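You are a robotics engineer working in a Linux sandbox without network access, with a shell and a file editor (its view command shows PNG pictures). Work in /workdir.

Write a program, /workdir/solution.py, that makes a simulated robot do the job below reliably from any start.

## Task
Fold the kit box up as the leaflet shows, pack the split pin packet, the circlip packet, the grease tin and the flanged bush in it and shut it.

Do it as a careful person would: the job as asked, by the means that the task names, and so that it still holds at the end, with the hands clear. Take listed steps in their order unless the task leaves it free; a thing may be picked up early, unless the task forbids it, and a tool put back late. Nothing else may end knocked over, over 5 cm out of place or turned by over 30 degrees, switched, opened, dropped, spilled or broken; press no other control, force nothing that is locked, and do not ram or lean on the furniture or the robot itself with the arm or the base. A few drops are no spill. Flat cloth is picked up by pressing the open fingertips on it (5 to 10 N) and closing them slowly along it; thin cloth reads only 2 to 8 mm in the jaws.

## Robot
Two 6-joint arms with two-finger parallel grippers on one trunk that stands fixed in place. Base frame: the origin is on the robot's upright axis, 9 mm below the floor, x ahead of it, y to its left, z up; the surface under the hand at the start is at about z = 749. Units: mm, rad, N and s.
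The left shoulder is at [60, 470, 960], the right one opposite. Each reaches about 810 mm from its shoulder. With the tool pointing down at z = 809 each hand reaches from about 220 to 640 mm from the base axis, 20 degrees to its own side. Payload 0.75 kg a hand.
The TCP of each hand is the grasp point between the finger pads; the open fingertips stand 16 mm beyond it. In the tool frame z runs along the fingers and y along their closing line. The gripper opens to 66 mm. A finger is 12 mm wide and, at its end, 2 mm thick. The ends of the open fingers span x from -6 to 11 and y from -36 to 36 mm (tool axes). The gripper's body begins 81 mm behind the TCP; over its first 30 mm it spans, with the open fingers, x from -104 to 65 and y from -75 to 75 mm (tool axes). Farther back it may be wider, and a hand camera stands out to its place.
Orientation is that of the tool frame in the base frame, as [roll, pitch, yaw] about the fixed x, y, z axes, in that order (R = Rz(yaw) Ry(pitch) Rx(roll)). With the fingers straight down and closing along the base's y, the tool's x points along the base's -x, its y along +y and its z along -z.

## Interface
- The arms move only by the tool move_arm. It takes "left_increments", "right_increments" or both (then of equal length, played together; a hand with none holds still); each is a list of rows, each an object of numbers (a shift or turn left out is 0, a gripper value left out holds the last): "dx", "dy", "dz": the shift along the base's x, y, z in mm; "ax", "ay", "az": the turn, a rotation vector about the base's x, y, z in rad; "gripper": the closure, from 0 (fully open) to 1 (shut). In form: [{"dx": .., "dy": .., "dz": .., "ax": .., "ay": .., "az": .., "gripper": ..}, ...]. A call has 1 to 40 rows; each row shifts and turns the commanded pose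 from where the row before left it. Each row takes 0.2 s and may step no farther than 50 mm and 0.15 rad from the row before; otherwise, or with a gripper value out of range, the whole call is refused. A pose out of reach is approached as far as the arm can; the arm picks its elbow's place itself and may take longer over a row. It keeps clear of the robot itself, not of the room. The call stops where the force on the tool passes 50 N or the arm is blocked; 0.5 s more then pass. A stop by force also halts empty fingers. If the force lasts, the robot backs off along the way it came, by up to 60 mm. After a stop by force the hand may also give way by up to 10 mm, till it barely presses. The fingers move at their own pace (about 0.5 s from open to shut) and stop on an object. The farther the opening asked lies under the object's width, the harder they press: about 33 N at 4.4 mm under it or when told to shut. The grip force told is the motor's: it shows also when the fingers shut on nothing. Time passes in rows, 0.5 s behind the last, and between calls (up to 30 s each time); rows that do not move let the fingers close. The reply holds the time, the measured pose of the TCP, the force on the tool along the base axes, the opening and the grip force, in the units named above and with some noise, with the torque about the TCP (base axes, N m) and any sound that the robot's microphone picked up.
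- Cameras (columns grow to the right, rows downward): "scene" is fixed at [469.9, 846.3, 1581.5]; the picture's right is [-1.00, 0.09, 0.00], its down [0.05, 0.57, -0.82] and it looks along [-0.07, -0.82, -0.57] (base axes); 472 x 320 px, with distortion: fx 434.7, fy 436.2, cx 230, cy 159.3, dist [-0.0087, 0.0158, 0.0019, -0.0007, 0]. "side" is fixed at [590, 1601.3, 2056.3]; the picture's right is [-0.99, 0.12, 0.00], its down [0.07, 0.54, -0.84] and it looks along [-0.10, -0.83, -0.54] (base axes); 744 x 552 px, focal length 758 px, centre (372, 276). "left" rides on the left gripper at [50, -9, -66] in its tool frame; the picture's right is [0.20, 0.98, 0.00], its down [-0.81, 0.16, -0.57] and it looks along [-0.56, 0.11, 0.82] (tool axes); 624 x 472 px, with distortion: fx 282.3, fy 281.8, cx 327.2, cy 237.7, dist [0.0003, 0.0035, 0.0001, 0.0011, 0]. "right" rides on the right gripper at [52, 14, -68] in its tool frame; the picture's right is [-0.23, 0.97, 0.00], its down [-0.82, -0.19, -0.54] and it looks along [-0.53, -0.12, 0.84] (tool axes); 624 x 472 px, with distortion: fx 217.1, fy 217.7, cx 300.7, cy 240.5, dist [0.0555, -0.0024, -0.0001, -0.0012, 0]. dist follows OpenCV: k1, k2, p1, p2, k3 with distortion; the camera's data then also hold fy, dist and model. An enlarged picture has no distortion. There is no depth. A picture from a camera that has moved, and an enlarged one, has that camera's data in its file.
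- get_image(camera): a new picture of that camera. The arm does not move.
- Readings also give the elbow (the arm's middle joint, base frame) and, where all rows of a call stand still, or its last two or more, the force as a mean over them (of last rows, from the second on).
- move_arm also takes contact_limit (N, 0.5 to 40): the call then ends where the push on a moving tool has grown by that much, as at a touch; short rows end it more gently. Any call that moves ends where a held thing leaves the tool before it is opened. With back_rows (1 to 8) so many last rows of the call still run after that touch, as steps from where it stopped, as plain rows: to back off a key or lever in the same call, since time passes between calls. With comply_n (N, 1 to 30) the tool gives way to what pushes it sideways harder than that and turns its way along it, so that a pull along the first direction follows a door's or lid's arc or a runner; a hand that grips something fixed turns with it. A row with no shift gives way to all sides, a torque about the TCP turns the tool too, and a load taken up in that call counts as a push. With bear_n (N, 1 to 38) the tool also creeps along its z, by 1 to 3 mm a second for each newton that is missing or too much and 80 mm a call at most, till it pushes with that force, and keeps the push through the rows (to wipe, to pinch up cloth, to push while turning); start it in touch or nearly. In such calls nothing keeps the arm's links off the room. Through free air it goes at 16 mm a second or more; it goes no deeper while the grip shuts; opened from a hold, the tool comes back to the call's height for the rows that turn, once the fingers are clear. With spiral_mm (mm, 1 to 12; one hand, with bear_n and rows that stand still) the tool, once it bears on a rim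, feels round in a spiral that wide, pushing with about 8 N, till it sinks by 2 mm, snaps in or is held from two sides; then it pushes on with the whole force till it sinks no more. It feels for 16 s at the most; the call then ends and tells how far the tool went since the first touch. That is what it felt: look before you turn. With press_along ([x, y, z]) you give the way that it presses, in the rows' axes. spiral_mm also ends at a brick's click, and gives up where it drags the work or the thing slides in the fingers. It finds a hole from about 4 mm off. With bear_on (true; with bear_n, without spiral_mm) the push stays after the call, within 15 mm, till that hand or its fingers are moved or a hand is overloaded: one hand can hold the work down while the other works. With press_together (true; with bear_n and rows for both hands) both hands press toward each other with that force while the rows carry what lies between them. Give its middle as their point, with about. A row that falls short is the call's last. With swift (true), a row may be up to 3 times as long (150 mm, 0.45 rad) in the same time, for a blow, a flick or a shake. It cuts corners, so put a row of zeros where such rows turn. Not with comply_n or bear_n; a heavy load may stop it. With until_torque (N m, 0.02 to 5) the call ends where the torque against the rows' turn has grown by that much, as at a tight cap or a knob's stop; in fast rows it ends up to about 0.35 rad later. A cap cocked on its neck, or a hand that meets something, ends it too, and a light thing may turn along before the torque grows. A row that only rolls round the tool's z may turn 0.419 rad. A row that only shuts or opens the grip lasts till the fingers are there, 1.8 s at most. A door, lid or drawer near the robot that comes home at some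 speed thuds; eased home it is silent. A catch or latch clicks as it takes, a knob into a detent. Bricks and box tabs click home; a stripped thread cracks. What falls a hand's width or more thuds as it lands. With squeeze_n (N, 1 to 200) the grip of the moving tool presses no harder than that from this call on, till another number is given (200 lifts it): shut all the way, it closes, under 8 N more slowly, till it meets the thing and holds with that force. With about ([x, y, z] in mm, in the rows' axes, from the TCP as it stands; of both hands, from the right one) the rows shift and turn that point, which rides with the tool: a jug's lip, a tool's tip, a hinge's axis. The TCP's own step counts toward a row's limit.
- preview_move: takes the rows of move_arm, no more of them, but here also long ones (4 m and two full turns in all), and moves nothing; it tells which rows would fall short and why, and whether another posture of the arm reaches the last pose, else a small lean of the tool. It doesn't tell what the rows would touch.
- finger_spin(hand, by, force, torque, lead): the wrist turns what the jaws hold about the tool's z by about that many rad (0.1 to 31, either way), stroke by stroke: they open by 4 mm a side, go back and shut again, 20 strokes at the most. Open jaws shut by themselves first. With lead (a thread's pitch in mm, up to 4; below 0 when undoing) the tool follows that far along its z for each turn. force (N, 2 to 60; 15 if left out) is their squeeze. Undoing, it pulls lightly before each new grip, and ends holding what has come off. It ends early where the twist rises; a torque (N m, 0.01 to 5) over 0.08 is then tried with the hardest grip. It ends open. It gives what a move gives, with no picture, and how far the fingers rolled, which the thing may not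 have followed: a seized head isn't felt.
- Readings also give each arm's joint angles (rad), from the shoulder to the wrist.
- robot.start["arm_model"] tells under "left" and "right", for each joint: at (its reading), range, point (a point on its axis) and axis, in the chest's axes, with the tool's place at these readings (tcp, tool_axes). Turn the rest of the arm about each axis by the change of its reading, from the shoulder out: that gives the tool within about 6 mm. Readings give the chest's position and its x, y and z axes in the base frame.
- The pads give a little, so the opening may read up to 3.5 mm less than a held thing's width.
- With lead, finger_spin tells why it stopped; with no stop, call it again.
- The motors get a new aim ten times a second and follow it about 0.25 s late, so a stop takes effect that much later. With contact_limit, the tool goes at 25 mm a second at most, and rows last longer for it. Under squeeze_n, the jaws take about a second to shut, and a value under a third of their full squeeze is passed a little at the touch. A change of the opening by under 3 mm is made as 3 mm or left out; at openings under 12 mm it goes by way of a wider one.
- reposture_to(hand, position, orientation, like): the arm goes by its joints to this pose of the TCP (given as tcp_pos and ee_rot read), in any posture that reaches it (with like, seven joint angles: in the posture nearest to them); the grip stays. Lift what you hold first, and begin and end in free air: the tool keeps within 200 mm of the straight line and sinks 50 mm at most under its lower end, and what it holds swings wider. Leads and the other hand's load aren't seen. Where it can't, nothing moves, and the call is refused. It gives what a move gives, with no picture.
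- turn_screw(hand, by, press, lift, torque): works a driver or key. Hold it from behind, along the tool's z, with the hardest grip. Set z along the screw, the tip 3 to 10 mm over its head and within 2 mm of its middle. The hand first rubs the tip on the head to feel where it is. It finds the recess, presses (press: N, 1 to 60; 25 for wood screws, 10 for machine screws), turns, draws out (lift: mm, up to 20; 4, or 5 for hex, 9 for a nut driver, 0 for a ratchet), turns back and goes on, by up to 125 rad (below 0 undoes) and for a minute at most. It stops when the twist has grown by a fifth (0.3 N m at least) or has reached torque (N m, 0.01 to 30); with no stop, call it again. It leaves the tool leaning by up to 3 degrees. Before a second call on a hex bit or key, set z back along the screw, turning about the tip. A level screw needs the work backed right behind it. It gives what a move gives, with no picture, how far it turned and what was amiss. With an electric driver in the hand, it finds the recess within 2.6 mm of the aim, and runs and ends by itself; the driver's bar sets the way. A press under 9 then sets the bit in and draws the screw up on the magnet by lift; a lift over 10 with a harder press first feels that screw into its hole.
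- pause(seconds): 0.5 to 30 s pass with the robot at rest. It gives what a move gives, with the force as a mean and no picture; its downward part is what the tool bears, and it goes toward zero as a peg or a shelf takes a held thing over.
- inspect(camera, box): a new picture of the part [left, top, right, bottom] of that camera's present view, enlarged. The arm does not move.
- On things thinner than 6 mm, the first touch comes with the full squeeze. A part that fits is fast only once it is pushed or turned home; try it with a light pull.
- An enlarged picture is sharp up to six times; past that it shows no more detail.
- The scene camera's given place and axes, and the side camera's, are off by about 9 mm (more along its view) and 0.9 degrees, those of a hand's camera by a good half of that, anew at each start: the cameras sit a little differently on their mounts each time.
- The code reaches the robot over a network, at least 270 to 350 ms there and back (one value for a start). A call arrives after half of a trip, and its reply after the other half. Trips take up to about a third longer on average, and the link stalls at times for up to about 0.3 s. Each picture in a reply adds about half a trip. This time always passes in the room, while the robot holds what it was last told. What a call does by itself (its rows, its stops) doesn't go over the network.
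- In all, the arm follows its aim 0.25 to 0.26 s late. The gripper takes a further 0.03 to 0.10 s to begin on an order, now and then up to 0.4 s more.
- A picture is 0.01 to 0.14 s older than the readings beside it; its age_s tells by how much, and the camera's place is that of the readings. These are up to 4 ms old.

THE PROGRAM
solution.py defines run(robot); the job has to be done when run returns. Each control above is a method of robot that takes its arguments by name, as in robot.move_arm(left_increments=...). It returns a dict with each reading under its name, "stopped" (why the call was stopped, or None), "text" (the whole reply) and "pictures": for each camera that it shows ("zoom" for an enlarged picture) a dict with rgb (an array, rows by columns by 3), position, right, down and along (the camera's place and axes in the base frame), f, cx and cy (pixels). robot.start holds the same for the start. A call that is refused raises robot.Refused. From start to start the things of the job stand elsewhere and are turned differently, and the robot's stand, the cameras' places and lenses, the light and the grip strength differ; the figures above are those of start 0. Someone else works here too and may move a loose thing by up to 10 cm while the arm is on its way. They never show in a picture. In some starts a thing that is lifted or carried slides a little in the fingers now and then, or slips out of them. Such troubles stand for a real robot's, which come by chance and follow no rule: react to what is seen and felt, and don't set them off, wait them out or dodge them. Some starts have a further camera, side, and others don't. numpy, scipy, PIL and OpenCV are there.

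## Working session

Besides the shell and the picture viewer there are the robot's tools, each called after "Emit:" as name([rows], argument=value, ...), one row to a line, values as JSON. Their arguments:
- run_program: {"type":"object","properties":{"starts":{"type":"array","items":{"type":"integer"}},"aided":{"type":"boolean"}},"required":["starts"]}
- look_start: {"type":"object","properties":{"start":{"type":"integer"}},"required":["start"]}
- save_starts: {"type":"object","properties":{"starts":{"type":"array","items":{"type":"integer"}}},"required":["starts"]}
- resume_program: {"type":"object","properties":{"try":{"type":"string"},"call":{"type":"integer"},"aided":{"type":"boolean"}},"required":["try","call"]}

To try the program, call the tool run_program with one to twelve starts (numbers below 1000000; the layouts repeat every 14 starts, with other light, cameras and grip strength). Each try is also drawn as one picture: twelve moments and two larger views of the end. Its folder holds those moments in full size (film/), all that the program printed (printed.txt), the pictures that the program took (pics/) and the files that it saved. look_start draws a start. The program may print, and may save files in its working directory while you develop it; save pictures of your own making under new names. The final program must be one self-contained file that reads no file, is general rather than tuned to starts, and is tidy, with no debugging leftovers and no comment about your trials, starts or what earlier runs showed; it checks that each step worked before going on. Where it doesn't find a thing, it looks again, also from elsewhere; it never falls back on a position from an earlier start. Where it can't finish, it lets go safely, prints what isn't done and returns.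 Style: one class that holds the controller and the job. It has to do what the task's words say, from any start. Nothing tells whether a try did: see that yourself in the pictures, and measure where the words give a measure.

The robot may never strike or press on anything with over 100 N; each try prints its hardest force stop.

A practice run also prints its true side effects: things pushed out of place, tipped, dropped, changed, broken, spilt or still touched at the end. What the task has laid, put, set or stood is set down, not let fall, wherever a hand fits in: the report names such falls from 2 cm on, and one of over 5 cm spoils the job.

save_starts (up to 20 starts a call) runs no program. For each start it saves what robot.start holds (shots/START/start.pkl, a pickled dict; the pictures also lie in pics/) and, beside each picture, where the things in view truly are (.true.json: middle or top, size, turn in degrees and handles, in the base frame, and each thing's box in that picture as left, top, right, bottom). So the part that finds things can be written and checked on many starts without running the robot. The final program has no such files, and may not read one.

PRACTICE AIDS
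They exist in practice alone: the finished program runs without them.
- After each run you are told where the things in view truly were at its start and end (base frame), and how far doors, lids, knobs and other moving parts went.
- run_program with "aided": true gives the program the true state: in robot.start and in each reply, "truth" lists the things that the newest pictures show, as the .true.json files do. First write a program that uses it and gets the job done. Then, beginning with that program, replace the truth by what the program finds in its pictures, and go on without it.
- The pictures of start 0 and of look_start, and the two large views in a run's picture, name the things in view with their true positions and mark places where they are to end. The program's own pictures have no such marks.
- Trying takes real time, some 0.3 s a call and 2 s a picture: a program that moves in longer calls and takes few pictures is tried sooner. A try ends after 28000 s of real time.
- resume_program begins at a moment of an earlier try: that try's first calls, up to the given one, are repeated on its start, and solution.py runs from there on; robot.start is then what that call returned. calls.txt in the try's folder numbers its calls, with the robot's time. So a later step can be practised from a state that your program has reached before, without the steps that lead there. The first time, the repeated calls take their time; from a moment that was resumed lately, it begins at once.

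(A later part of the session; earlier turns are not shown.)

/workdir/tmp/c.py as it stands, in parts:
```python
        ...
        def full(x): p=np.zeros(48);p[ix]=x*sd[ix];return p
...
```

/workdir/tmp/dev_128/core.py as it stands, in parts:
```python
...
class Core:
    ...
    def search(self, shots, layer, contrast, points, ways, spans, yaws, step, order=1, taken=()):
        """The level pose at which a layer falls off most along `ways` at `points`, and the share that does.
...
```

```bash
cd /workdir; grep -v choose runs/130_start335/full.txt | cut -c1-220
```

```text
  from (np.float64(0.5485557720283506), '/workdir/runs/128_start335/state_802.pkl')
STEP 17 shut the lid t=1725 call 802
   move to [ 350. -236.] -125 [-99, (4, 4), (4, 4), (6, 4)]
[809] carried: box[-11 50 0] y-4 t0 Lbe=81 Ls=89 Lw=100 Rbe=81 Rs=89 back=23 front=90 inner=97 top=83 | r [-53.1 -16.3 29.7] e[ 0.2 -2.3 0.2] F[ 5 -1 0] w9 g19
[814] look 0.56: box[0 0 0] y0 t0
[826] wall: box[0 0 0] y0 t0 Lbe=144 Lw=113 Rw=111 back=61 flap=44 lid=74 | r [-34. 61.7 79.9] e[-4. -5.2 9.4] F[0 4 5] w0 g7 | l [-64.6 -54. 50.3] e[-1.4 -0.9 -3.4] F[-2 -3 22] w0 g6
[827] lid: box[0 0 0] y0 t0 Lbe=136 Ls=92 Lw=115 Rw=114 back=68 inner=95 lid=65 | r [-31.1 29.6 112.9] e[-1.1 18.7 10.8] F[-1 9 8] w0 g8 | l [-64.6 -54. 50.3] e[-1.3 -0.9 -3.4] F[-2 -2 21] w0 g7
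shut the lid: the lid has jammed
[837] look 0.35 BAD lid 43/60 BAD back 44/52: box[0 1 0] y0 t0 Lbe=88 Lw=100 Rw=99 back=52 inner=94 lid=60 top=85
[852] review: box[-1 0 0] y0 t0 Rbe=88 Rs=92 back=32 lid=37
STEP 17 shut the lid t=1846 call 852
[863] wall: box[ 0 -1 0] y0 t0 Rbe=90 back=88 inner=92 lid=58 top=87 | r [-32.2 45.5 70.9] e[ -2.2 -16.6 2.1] F[-2 4 -1] w0 g5 | l [-64.9 -53.9 49.5] e[-1.6 -0.8 -4.2] F[-2 -2 20] w0 g0
[864] lid: box[ 0 -1 0] y0 t0 back=84 lid=60 | r [-30. 7.1 102.5] e[ 0. -3.8 0.5] F[-3 3 -1] w0 g5 | l [-64.9 -53.9 49.5] e[-1.6 -0.8 -4.2] F[-2 -2 21] w0 g0
[870] look 0.43 BAD lid 48/60 BAD back 97/84: box[0 1 0] y0 t0
[876] tuck: box[0 1 0] y0 t0 flap=48 lid=64 | l [-60.8 -43. 131.1] e[-0.8 0.6 -0. ] F[1 1 1] w46 g0
[884] stop: box[1 0 0] y0 t0 back=88 flap=49 lid=60 | r [-54.9 83.4 -0.3] e[ 5.1 2.4 -0.8] F[ 4 -1 23] w66 g0 | l [-59.5 -43.7 130.9] e[ 0.5 -0.2 -0.2] F[0 1 2] w46 g0
[885] tuck: box[ 1 -3 0] y0 t0 flap=56 lid=66 | l [-64.4 -39.1 119.1] e[-4.4 3.2 2.4] F[-1 -2 2] w40 g0
[886] tuck: box[ 0 -3 0] y-1 t0 flap=48 lid=74 | l [-86.9 -27.3 102.7] e[-26.9 16.6 0.4] F[ 0 -1 1] w34 g0
[887] tuck: box[ 0 -3 0] y-1 t0 lid=78 | l [-88.8 -26.6 90.9] e[-28.8 18.8 1.6] F[1 1 3] w31 g0
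[888] tuck: box[ 0 -3 0] y-1 t0 Lbe=90 back=90 flap=37 lid=85 | l [-86.5 -31. 70.7] e[-26.5 17.1 3.2] F[0 1 5] w31 g0
[889] eased: box[ 5 -5 0] y1 t0 flap=35 | l [-65.5 -45.5 70.5] e[-5.5 4.6 3.1] F[3 5 1] w31 g0
[890] left: box[ 5 -5 0] y1 t0 | l [-65.5 -45.8 70.4] e[-5.5 4.3 3. ] F[2 6 2] w31 g0
[896] over: box[ 5 -5 0] y1 t0 flap=33 | r [ 72.2 -36.1 74.2] e[ 2.2 -1.1 -0.8] F[-1 0 0] w0 g26 | l [-65.3 -46. 70.3] e[-5.3 4.2 2.8] F[3 5 2] w31 g0
[898] gone: box[ 5 -5 0] y2 t0 back=86 flap=39 lid=82 | r [ 72.2 -36.1 74.2] e[ 2.2 -1.1 -0.8] F[-1 0 2] w0 g25
[899] shut: box[ 5 -5 0] y2 t0 flap=12 lid=91 | r [ 71.8 -37. 55.7] e[ 1.8 -2. 2.2] F[ 1 -2 11] w0 g26
[901] shut: box[ 5 -5 0] y2 t0 flap=4 | r [ 72. -37.3 54.5] e[ 2. -2.3 1. ] F[ 1 -1 9] w0 g26
[913] look 0.38 BAD flap 47/22 BAD lid 83/55: box[0 1 0] y0 t0 flap=22 lid=55
[928] review: box[0 0 0] y0 t0 Lbe=88 back=51
STEP 17 shut the lid t=2032 call 928
[939] lid: box[ 5 -7 0] y-6 t0 Lbe=111 Rbe=112 lid=61 | r [ 75.2 17.7 132.8] e[ 0.2 27.7 14.4] F[ 7 15 16] w0 g26 | l [-54.2 -54.8 47.7] e[-1.5 -1.6 -4.1] F[-4 -5 14] w0 g25
shut the lid: the lid has jammed
[949] look 0.56: box[0 0 0] y0 t0 Lbe=88 Rbe=88 lid=58
[966] review: box[ 0 -2 0] y0 t0 lid=56
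STEP 17 shut the lid t=2096 call 966
ERROR SystemError('enough') [('run', 9), ('go', 129), ('work', 1470), ('begin', 127)]
```

```bash
cd /workdir; python - <<'E'
import glob,re
for f in sorted(glob.glob('runs/1[123]*_start*/full.txt')):
    L=[l for l in open(f) if '] tuck:' in l]
    if L: print(f[5:17],' '.join('%s/%.0f'%((re.search(r'flap=(\d+)',l) or [0,''])[1],float(re.search(r' e\[([^]]*)\]',l)[1].split()[1])) for l in L[:10]))
E
```

```text
115_start266 53/-1 77/0 98/2 106/3 103/2
115_start268 58/-0 81/-1 99/2 110/2 105/2
115_start270 56/-1 81/0 95/2 109/3 102/1
115_start274 57/-0 84/-1 104/2 110/2 102/-2
115_start275 58/-0 82/0 97/2 111/3 104/1
115_start276 56/-1 78/-0 94/2 104/3 100/1
115_start285 58/-0 82/-1 103/3 107/1 104/0
115_start286 54/-0 76/-1 94/2 110/4 /4
116_start293 52/-0 74/-1 94/3 110/8 /6
116_start294 60/-2 78/-2 96/0 102/-0 98/-1
116_start295 54/-1 74/-1 90/1 98/2 /1
116_start296 59/-0 79/-1 102/2 110/3 103/1
116_start297 48/0 88/0 103/3 113/4 106/2
116_start298 56/-1 82/-0 101/2 107/1 102/1
116_start299 56/-0 77/-1 99/2 108/2 102/1
116_start300 56/0 79/-0 101/3 110/3 107/1
116_start301 51/-1 80/-0 96/2 106/3 /2
116_start302 56/-2 82/-2 103/1 109/-0 98/-2
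116_start303 54/-2 80/-1 103/2 110/2 102/0
116_start305 54/0 79/-1 97/1 104/1 100/-0
118_start307 53/-0 78/-1 90/1 102/3 99/2
118_start315 58/1 80/1 94/2 105/3 101/1
118_start316 58/-1 83/-2 105/1 114/1 108/0
118_start317 59/-1 83/-0 100/2 108/2 102/1
128_start318 57/-2 79/-2 98/1 105/2 100/1
128_start320 56/2 82/2 99/4 112/5 107/3
128_start322 54/-1 77/-0 98/2 107/3 101/1
128_start330 56/-0 83/-0 108/2 119/3 112/3
128_start331 54/-2 84/0 103/2 110/2 103/0
128_start332 57/-0 78/-1 95/2 104/3 100/1
128_start333 60/-1 80/-0 99/1 106/0 98/-2
128_start334 57/-1 84/-0 100/2 111/3 106/2
128_start335 52/-1 /0 /6 /7 /5 /-4 /-4 /-0 /1 /-0
128_start336 59/-1 78/-1 97/2 106/2 101/0
128_start337 57/-0 82/-0 95/1 104/2 97/0
129_start335 51/-2 76/-3 90/-0 104/4 94/-0
130_start335 48/1 56/3 48/17 /19 37/17
```

```bash
cd /workdir; wc -l dev/*.py; cat tmp/build.py; cat tmp/drv_go.py
```

```text
   681 dev/core.py
   133 dev/dbg.py
    67 dev/flat.py
  1542 dev/job.py
    57 dev/kin.py
   275 dev/see.py
  2755 total
# merges dev/core.py, see.py, job.py into one file with one class: build.py OUT
import re,sys
heads,bodies,attrs=[],[],[]
for n in('core','see','job'):
    t=open(f'/workdir/dev/{n}.py').read();t=re.sub(r'from (core|see) import \*\n+','',t)
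    m=re.search(r'^class \w+.*:\n',t,re.M);heads.append(t[:m.start()].rstrip());b=t[m.end():]
    i=re.search(r'^    (def |@|# ---)',b,re.M).start();attrs+=[l for l in b[:i].splitlines() if l.strip() and '"""' not in l];bodies.append(b[i:].rstrip())
t=heads[0]
for h in heads[1:]: t+='\n\n\n'+h
t+='\n\n\nclass KitBox:\n    """Controls the two arms, and folds, packs and shuts the kit box."""\n\n'+'\n'.join(attrs)+'\n\n'+'\n\n'.join(bodies)+'\n\n\ndef run(robot):\n    KitBox(robot).run()\n'
t='\n'.join(l for l in t.split('\n') if not re.match(r'\s*self\.(tell|snap|mark|note|log|begin)\(',l) and not l.endswith('# dev'))
compile(t,'x','exec');open(sys.argv[1],'w').write(t)
print(t.count('\n'),'lines; longest',max(map(len,t.split('\n'))),'; prints',t.count('print('))
import sys,os;sys.path[:0]=['/workdir/dev']
from dbg import *
import __main__
if not hasattr(__main__,'Refused'): __main__.Refused=RuntimeError
@guarded
def run(robot):
    s=X.find(robot,'128');s.now=robot.start;s.faults=(RuntimeError,ValueError,cv2.error,robot.Refused)
    s.most=3;s.told={}
    s.go()
```

```bash
cd /workdir; sed -n 730,1040p dev/job.py
```

```text
            tips = [blend(self.box, target, share) @ grip for share in np.linspace(0, 1, 5)]
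            return [raised(tips[0], 50), *tips, raised(tips[-1], 50)]
        walls = costs(self.handles())
        options = ranked(walls, costs((0, 30) if ('wing', 1) in walls else (-40, 0, 40), .02), FLIPS,
                         costs(range(-30, 31, 15), .1))
        tips = path(*self.choose(RIGHT, path, options, 30, card=self.card_cloud([*walls, *FRONT, *FRONT_EARS])))
        self.squeeze = 20
        self.reach(RIGHT, tips[1], 36)
        self.move(RIGHT, width=0, free=False)
        self.check_grip(RIGHT, .9, 16)
        self.move(RIGHT, *tips[2:-1], speed=50, free=False)
        self.tell('carried', RIGHT)
        self.move(RIGHT, width=36, free=False)
        self.move(RIGHT, tips[-1])
        self.look(place=target)

    # ------------------------------------------------------------------ the lid

    def hold_wall(self):
        if not self.pressing(LEFT):
            self.clear(RIGHT)
            self.press(LEFT, self.lean_on({(-100, y, 50.7): abs(y - 20) / 8 for y in (-20, 0, 20)}, 27, 68), 0, 18)

    def fold_wing(self, name):
        """Creases one of the lid's wings so far that it will pass inside the walls."""
        alongs = costs((0, 14, 28), .1, 14)
        self.mind_platform([{name: 25}])
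        self.clear(LEFT)
        if self.fold[name] < 17:
            self.prise(name, 40.8, alongs)
        if 17 <= self.fold[name] < 65:
            self.let_back(name, *self.bend(name, 40.8, 138, alongs))
        if self.fold[name] >= 65:
            self.overfold(name, alongs, -46, ((20, OPEN), (29, 54), (33, 41), (32, 31), (22, 23), (5, 20)), .5)
            self.look({name: 99})

    def raise_back(self):
        """Creases the lid's flap, and by the flap draws the lid and the back wall up."""
        alongs = costs((-50, -25, 0, 25, 50), .03)
        self.hold_wall()
        if self.fold['flap'] < 17:
            (self.undercut if self.attempt % 2 else self.prise)('flap', 40.1, alongs)
        if self.fold['flap'] < 17:
            return
        stages = ((0, 0, 60), (12, 8, 48), (30, 12, 44), (50, 12, 42), (68, 12, 42), (85, 14, 42))
        folds = [dict(zip(('back', 'lid', 'flap'), stage)) for stage in stages]
        (flip, along, slant), radius = self.bend('flap', 40.1, 98, alongs, folds)
        tips = [self.crease('flap', along, {'back': back, 'lid': lid})
                @ held(radius * ray(flap) + 3 * EX, 90 - flap, flip, slant)
                for back, lid, flap in stages]
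        pulls = [force * self.crease('back')[:3, :3] @ ray(stage[0] + 30)
                 for force, stage in zip((3, 4, 3, 1, 0, 0), stages)]
        for tip, pull in zip(tips, pulls):
            self.move(RIGHT, tip, speed=45, push=pull, free=False)
            self.tell('back', RIGHT)
        self.wait(3)
        self.move(RIGHT, *tips[-2:2:-1], speed=50, free=False)
        self.move(RIGHT, width=30, free=False)
        self.withdraw(RIGHT, backed(self.wanted(RIGHT), 45))
        self.lift(LEFT)
        self.fast = {*self.fast, *itertools.product(('wing', 'back ear'), (1, -1))}
        self.look({'back': 38, 'lid': 6, 'flap': 45})

    def lower_lid(self):
        """The right hand brings the lid forward by its top, or from its hinge up if it is creased already."""
        start = np.array([self.fold['back'], self.fold['lid']])
        creased, rise = bool(start[1] > 20 and self.attempt % 3 < 2), max(100 - start.sum(), 0)
        if creased:
            stages = [start, start + rise / 2, *np.linspace(start + (rise, 0), (90, start[1]), 3), (89, start[1]),
                      (89, 54)]
        elif start[1] > 20:
            stages = [*np.linspace(start, (90, 54), 5), (89, 54)]
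        else:
            stages = [*np.linspace(start, (82, 18), 5), (89, 27), (89, 40), (89, 54)]
        sweep = [self.card_cloud(fold={'back': back, 'lid': lid}) for back, lid in stages]
        sweep = [cloud[cloud[:, 2] > self.box[2, 3] + 75] for cloud in sweep]

        def by_top(along, rake, lean, roll):
            tips, hinge = [], self.crease('back', along)
            for back, total in np.cumsum(stages, 1):
                tilt, normal = np.interp(total, (45, 100), (rake, 0)), ray(total - 90)
                point = 133.5 * ray(total) + 15 * ray(-tilt) - 25 * ray(90 - tilt)
                point += max(1.5 + 5 * normal[0] - point @ normal, 0) * normal
                tips.append(pose(turn(rad(tilt) * hinge[:3, 1]) @ self.pointing(RIGHT, hinge[:3, 3], lean, 0, roll),
                                 put(hinge, 49.2 * ray(back) + point)))
            return [pose(place=25 * hinge[:3, 0]) @ tips[0], *tips]

        def by_wall(along, lean, swivel, roll):
            hinge = self.crease('back', along)
            axes = self.pointing(RIGHT, hinge[:3, 3], lean, swivel, roll + swivel)
            tips = [pose(axes, put(hinge, 49.2 * ray(back) + radius * ray(total) + 4 * ray(total - 90)))
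                    for (back, total), radius in zip(np.cumsum(stages, 1), (118, 118, 20, 20, 20, 70, 80))]
            return [pose(place=25 * hinge[:3, 0]) @ tips[0], *tips]
        if creased:
            path, options = by_wall, ranked(costs((-30, 20, 70), .08, -30), costs((30, 40, 50), .1),
                                            costs(range(0, 121, 15)), costs(range(-180, 180, 45), .01))
        else:
            path, options = by_top, ranked(costs((60, 75), .1, 75), costs((30, 20), .4, 30),
                                           costs((0, 10, 20), .2, 10), costs(range(-135, 136, 45), .01))
        lids = [lid - 12 * self.box[:3, 1] for lid in ([NOTHING] * 2 + sweep[1:-1]) * creased + [NOTHING]]
        rest, rests = self.leaning({(x, -63, 53): abs(x + 55) / 10 for x in (-65, -55)}, 10, 35, 50)
        left, right = self.pair(
            LEFT, rest, rests, 0, [np.concatenate(sweep[-4:]), NOTHING], (),
            lambda clouds: self.choose(RIGHT, path, options, 0, [np.r_[clouds[0], lid] for lid in lids]))
        guide, tips = rest(*left)[0], path(*right)
        self.reach(RIGHT, tips[0], 0)
        self.press(LEFT, guide, 0, 20 if creased else 14)
        if creased:
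            self.move(RIGHT, *tips[1:6], speed=40, push=np.outer((1, 1, 3, 4, 5), -self.box[:3, 1]))
            self.wait(5)
            self.tell('wall', RIGHT, LEFT)
        self.move(RIGHT, *tips[6 if creased else 1:], speed=40, push=-self.box[:3, 1])
        self.tell('lid', RIGHT, LEFT)
        if norm((self.tip(RIGHT) - tips[-1])[:3, 3]) > 14:
            raise RuntimeError('the lid has jammed')
        self.move(LEFT, push=(0, 0, 0), free=False)
        self.withdraw(LEFT, raised(self.wanted(LEFT), 10), backed(raised(self.wanted(LEFT), 10), 60), speed=40)
        self.look({'back': 89, 'lid': min(stages[-1][1], 51), 'flap': self.fold['flap'], **BACK_EARS})
        if self.fold['back'] < 76 or self.fold['back'] + self.fold['lid'] < 118:
            raise RuntimeError('the lid did not come along')

    def back_up(self, along):
        """Stands the right hand's fingers on the bench, close behind the back wall."""
        def path(flip):
            tip = self.crease('back', along) @ pose(rz(np.pi / 2), (9.5, 0, -1)) @ held((0, 0, 0), 0, flip, -8)
            return [tip, raised(tip, 6), pose(place=16 * self.box[:3, 1] + 6 * EZ) @ tip]
        tips = path(*self.choose(RIGHT, path, ranked(FLIPS)))
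        self.reach(RIGHT, tips[2], OPEN)
        self.move(RIGHT, tips[1], speed=20, free=False)
        self.move(RIGHT, tips[0], speed=15, push=-20 * EZ)
        self.tell('stop', RIGHT, LEFT)
        self.follow(tips[0])
        return tips[2]

    def tuck(self):
        """The left hand straddles the lid's front crease: one finger bends the flap in, one bears the lid down."""
        lid, flap = self.fold['back'] + self.fold['lid'] - 90, self.fold['flap']
        stages = ((lid, flap - 25, 22), (max(lid + 2, 53), flap + 10, 22),
                  (59, 80, 16), (63, 94, 7), (68, 102, 3), (78, 100, 2))

        def widths(lean):
            return [min(24 * np.sin(rad(max(flap, 80))) / np.cos(rad(lid - lean)) + slack, 50)
                    for lid, flap, slack in stages]

        def path(along, lean, slant):
            points = [49.2 * EZ + 133.5 * ray(90 + lid) + 22 * ray(90 + lid + flap) for lid, flap, _ in stages]
            offset = 5 * abs(np.sin(rad(slant))) * ray(90 + lean)
            return [self.crease('back', along) @ held(point + width / 2 * ray(lean) + offset, -lean, -1, slant)
                    for point, width in zip(points, widths(lean))]

        def go(stage, inward, down):
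            self.move(LEFT, self.wanted(LEFT), path(*way)[stage], speed=20,
                      width=(self.width[LEFT], widths(way[1])[stage]), push=inward * self.box[:3, 1] - down * EZ)
            self.tell('tuck', LEFT)
            return (self.tip(LEFT) - self.wanted(LEFT))[2, 3]
        options = ranked(costs((-60, -40), .05), costs(range(30, 56, 5), .2, 35), costs(range(-30, 31, 10), .15))
        way = self.choose(LEFT, path, options, 40)
        self.squeeze = 200
        self.reach(LEFT, path(*way)[0], widths(way[1])[0], 15)
        go(1, 0, 1.5)
        self.move(RIGHT, pose(place=15 * self.box[:3, 1] + 25 * EZ) @ self.wanted(RIGHT), speed=30, push=(0, 0, 0),
                  free=False)
        behind = self.back_up(way[0])
        for stage, inward, down in ((2, 3, 3), (3, 7, 3.5), (4, 8, 4)):
            go(stage, inward, down)
        for _ in range(4):
            if go(5, 6, 4) < 7:
                break
            go(4, 8, 4)
            self.box = self.box @ pose(place=1.5 * EY)
            go(4, 8, 4)
        else:
            raise RuntimeError('the flap does not go in')
        self.move(LEFT, pose(place=-2 * self.box[:3, 1]) @ self.wanted(LEFT), speed=10, push=-3 * EZ)
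        self.tell('eased', LEFT)
        self.move(RIGHT, behind, speed=20, push=(0, 0, 0), free=False)
        self.tell('left', LEFT)
        self.fold.update(back=88, lid=79, flap=95)

    def press_lid(self):
        """The right hand takes the lid over from the left and presses it level."""
        def path(spot, lean, roll):
            places = [put(self.box, (spot, -35, z)) for z in (85, 75, 53.5)]
            return [pose(self.pointing(RIGHT, place, lean, 0, roll), place) for place in places]
        options = ranked(costs((40, 70), .03), costs((0, 10, 20, 30), .2), costs(range(-135, 136, 45), .01))
        tips = path(*self.choose(RIGHT, path, options, 0))
        self.reach(RIGHT, tips[0], 0)
        self.move(RIGHT, tips[1], speed=15, push=-2 * EZ)
        self.tell('over', RIGHT, LEFT)
        if self.push[LEFT].any():
            self.move(LEFT, raised(self.wanted(LEFT), 3), speed=10, width=self.width[LEFT] + 10, push=(0, 0, 0),
                      free=False)
            self.withdraw(LEFT, backed(self.wanted(LEFT), 70), speed=40)
        self.tell('gone', RIGHT)
        self.move(RIGHT, tips[2], speed=20, push=-3 * EZ)
        self.tell('shut', RIGHT)
        self.move(RIGHT, push=-np.clip(3 + 2 * (self.tip(RIGHT) - tips[2])[2, 3], 3, 12) * EZ)
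        self.wait(8)
        self.tell('shut', RIGHT)
        self.lift(RIGHT, 120)
        self.fold.update(back=89, lid=91, flap=86)

    def shut(self):
        self.clear(LEFT)
        if self.fold['back'] + self.fold['lid'] < 163:
            self.mind_platform([{}], 12)
            self.lower_lid()
            self.tuck()
        self.press_lid()
        if not self.dry:
            self.review()

    # ------------------------------------------------------------------ where the box is to lie

    def rehearse(self, action, box):
        """The least room that the hands would have in an action with the box at this place."""
        double = copy.copy(self)
        double.dry, double.spare, double.box, double.fold = True, AMPLE, box, dict(self.fold)
        double.goal, double.width = {hand: self.rest[hand] for hand in HANDS}, dict(self.width)
        double.push = dict.fromkeys(HANDS, np.zeros(3))
        try:
            action(double)
        except RuntimeError:
            return -np.inf
        return double.spare

    def margins(self, boxes, points):
        """For points of the box at several places: their distances from all that bounds the work."""
        spots = np.einsum('nij,kj->nki', boxes[:, :3, :3], points) + boxes[:, None, :3, 3]
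        margins = {hand: -norm((spots - self.shoulder[hand])[..., :2], axis=2) for hand in HANDS}
        for name, frame, half in (('tray', self.tray, TRAY[:2] + 4),
                                  ('leaflet', self.leaflet @ pose(place=150 * EY), (210, 150))):
            outside = np.abs(put(inv(frame), spots)[..., :2]) - half
            margins[name] = norm(np.maximum(outside, 0), axis=2) + np.minimum(outside.max(2), 0)
        return dict(margins, platform=spots[..., 0], edge=put(inv(self.edge), spots)[..., 1])

    def shortfall(self, boxes, wishes):
        """How far each place misses the wishes, each a kind of margin, a point of the box and its least value."""
        misses = [limit - self.margins(boxes, np.array([(x, y, 0)]))[kind][:, 0] for kind, x, y, limit in wishes]
        return norm(np.maximum([np.zeros(len(boxes)), *misses], 0), axis=0)

    def crowding(self, boxes, gap):
        """How far, at each place, the card would come too near the things round it."""
        frames = self.frames(self.fold)
        points = np.concatenate([
            put(frames[name], np.linspace((*a, 0), (*b, 0), int(norm(np.subtract(a, b)) / 23) + 1, False))
            for name, (*_, ring) in PANELS.items() for a, b in zip(ring, ring[1:] + ring[:1])])
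        margins = self.margins(boxes, points)
        worst = np.max([(gap - margins['tray']) * (points[:, 2] < 22), gap - margins['leaflet'], -40 - margins['edge'],
                        (170 - margins['platform']) * (points[:, 2] > 15)], axis=(0, 2))
        return np.maximum(worst, 0)

    def best_place(self, steps):
        """Where the box should lie for the first of these steps, and if it can be, for the next ones too."""
        action, wishes = steps[0].action, steps[0].wishes
        stuck = self.attempt in (2, 4) and not (self.parts or self.packed)
        loss = self.shortfall(self.box[None], wishes)[0] / 8
        best = self.rehearse(action, self.box) + 2 - 20 * stuck - loss, self.box
        self.tried = [round(max(best[0], -99))]  # dev
        if best[0] > 6:
            return self.box
        boxes = np.array([pose(rz(rad(yaw)), (x, y, self.box[2, 3])) for x in range(230, 460, 12)
                          for y in range(-380, 0, 12) for yaw in range(-170, -84, 5)])
        travel = self.apart(boxes, self.box)
        cost = self.shortfall(boxes, wishes) + travel / 25 + 60 * stuck * (travel < 50)
        cost += sum(.25 * .75 ** k * np.minimum(self.shortfall(boxes, step.wishes), 40)
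                    for k, step in enumerate(steps[1:5]))
        boxes, cost = boxes[cost < cost.min() + 110], cost[cost < cost.min() + 110]
        cost += self.crowding(boxes, 18) ** 2 / 8
        boxes, cost = boxes[cost.argsort()[:400]], np.sort(cost)[:400]
        cost += 3 * np.max([self.crowding(np.array([blend(self.box, box, share) for box in boxes]), 0)
                            for share in (.3, .6)], 0)
        cost += np.random.default_rng(0).uniform(0, 4 * self.attempt, len(cost))
        least = cost.min()
        for count in range(20):
            box, loss = boxes[cost.argmin()], (cost.min() - least) / 8
            if best[0] > 6 - loss - count / 2 or np.isinf(loss):
                break
            room = self.rehearse(action, box)
            self.tried.append((round(cost.min()), round(max(room, -99))))  # dev
            best = max(best, (min(room, 8) - loss, box), key=lambda entry: entry[0])
            cost[self.apart(boxes, box) < 20] = np.inf
        return best[1]

    @staticmethod
    def apart(boxes, box):
        """How far places of the box lie from another, its turn included."""
        return norm((boxes - box)[..., :2, 3], axis=-1) + 150 * norm((boxes - box)[..., :2, 0], axis=-1)

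    def relocate(self, steps):
        """Slides the box to a better place; a flat blank that will not be dragged gets a wing for a handle."""
        target = self.best_place(steps)
        for _ in range(4):
            gap = self.apart(self.box, target)
            if gap < 12:
                return
            self.note('move to', target[:2, 3], round(deg(heading(target))), self.tried)
            self.clear(LEFT)
            if self.handles():
                self.carry(target)
            else:
                self.shift(target)
                if self.apart(self.box, target) > max(.6 * gap, 25):
                    if self.attempt < 2 and np.isfinite(self.rehearse(steps[0].action, self.box)):
                        return
                    self.fold_wing(('wing', 1))

    def map_things(self, tray=True):
        """The points that the hands keep clear of."""
        self.things = put(self.leaflet,
                          [LEAFLET * [x, up, up] for x in np.linspace(-1, 1, 19) for up in np.linspace(0, 1, 14)])
```

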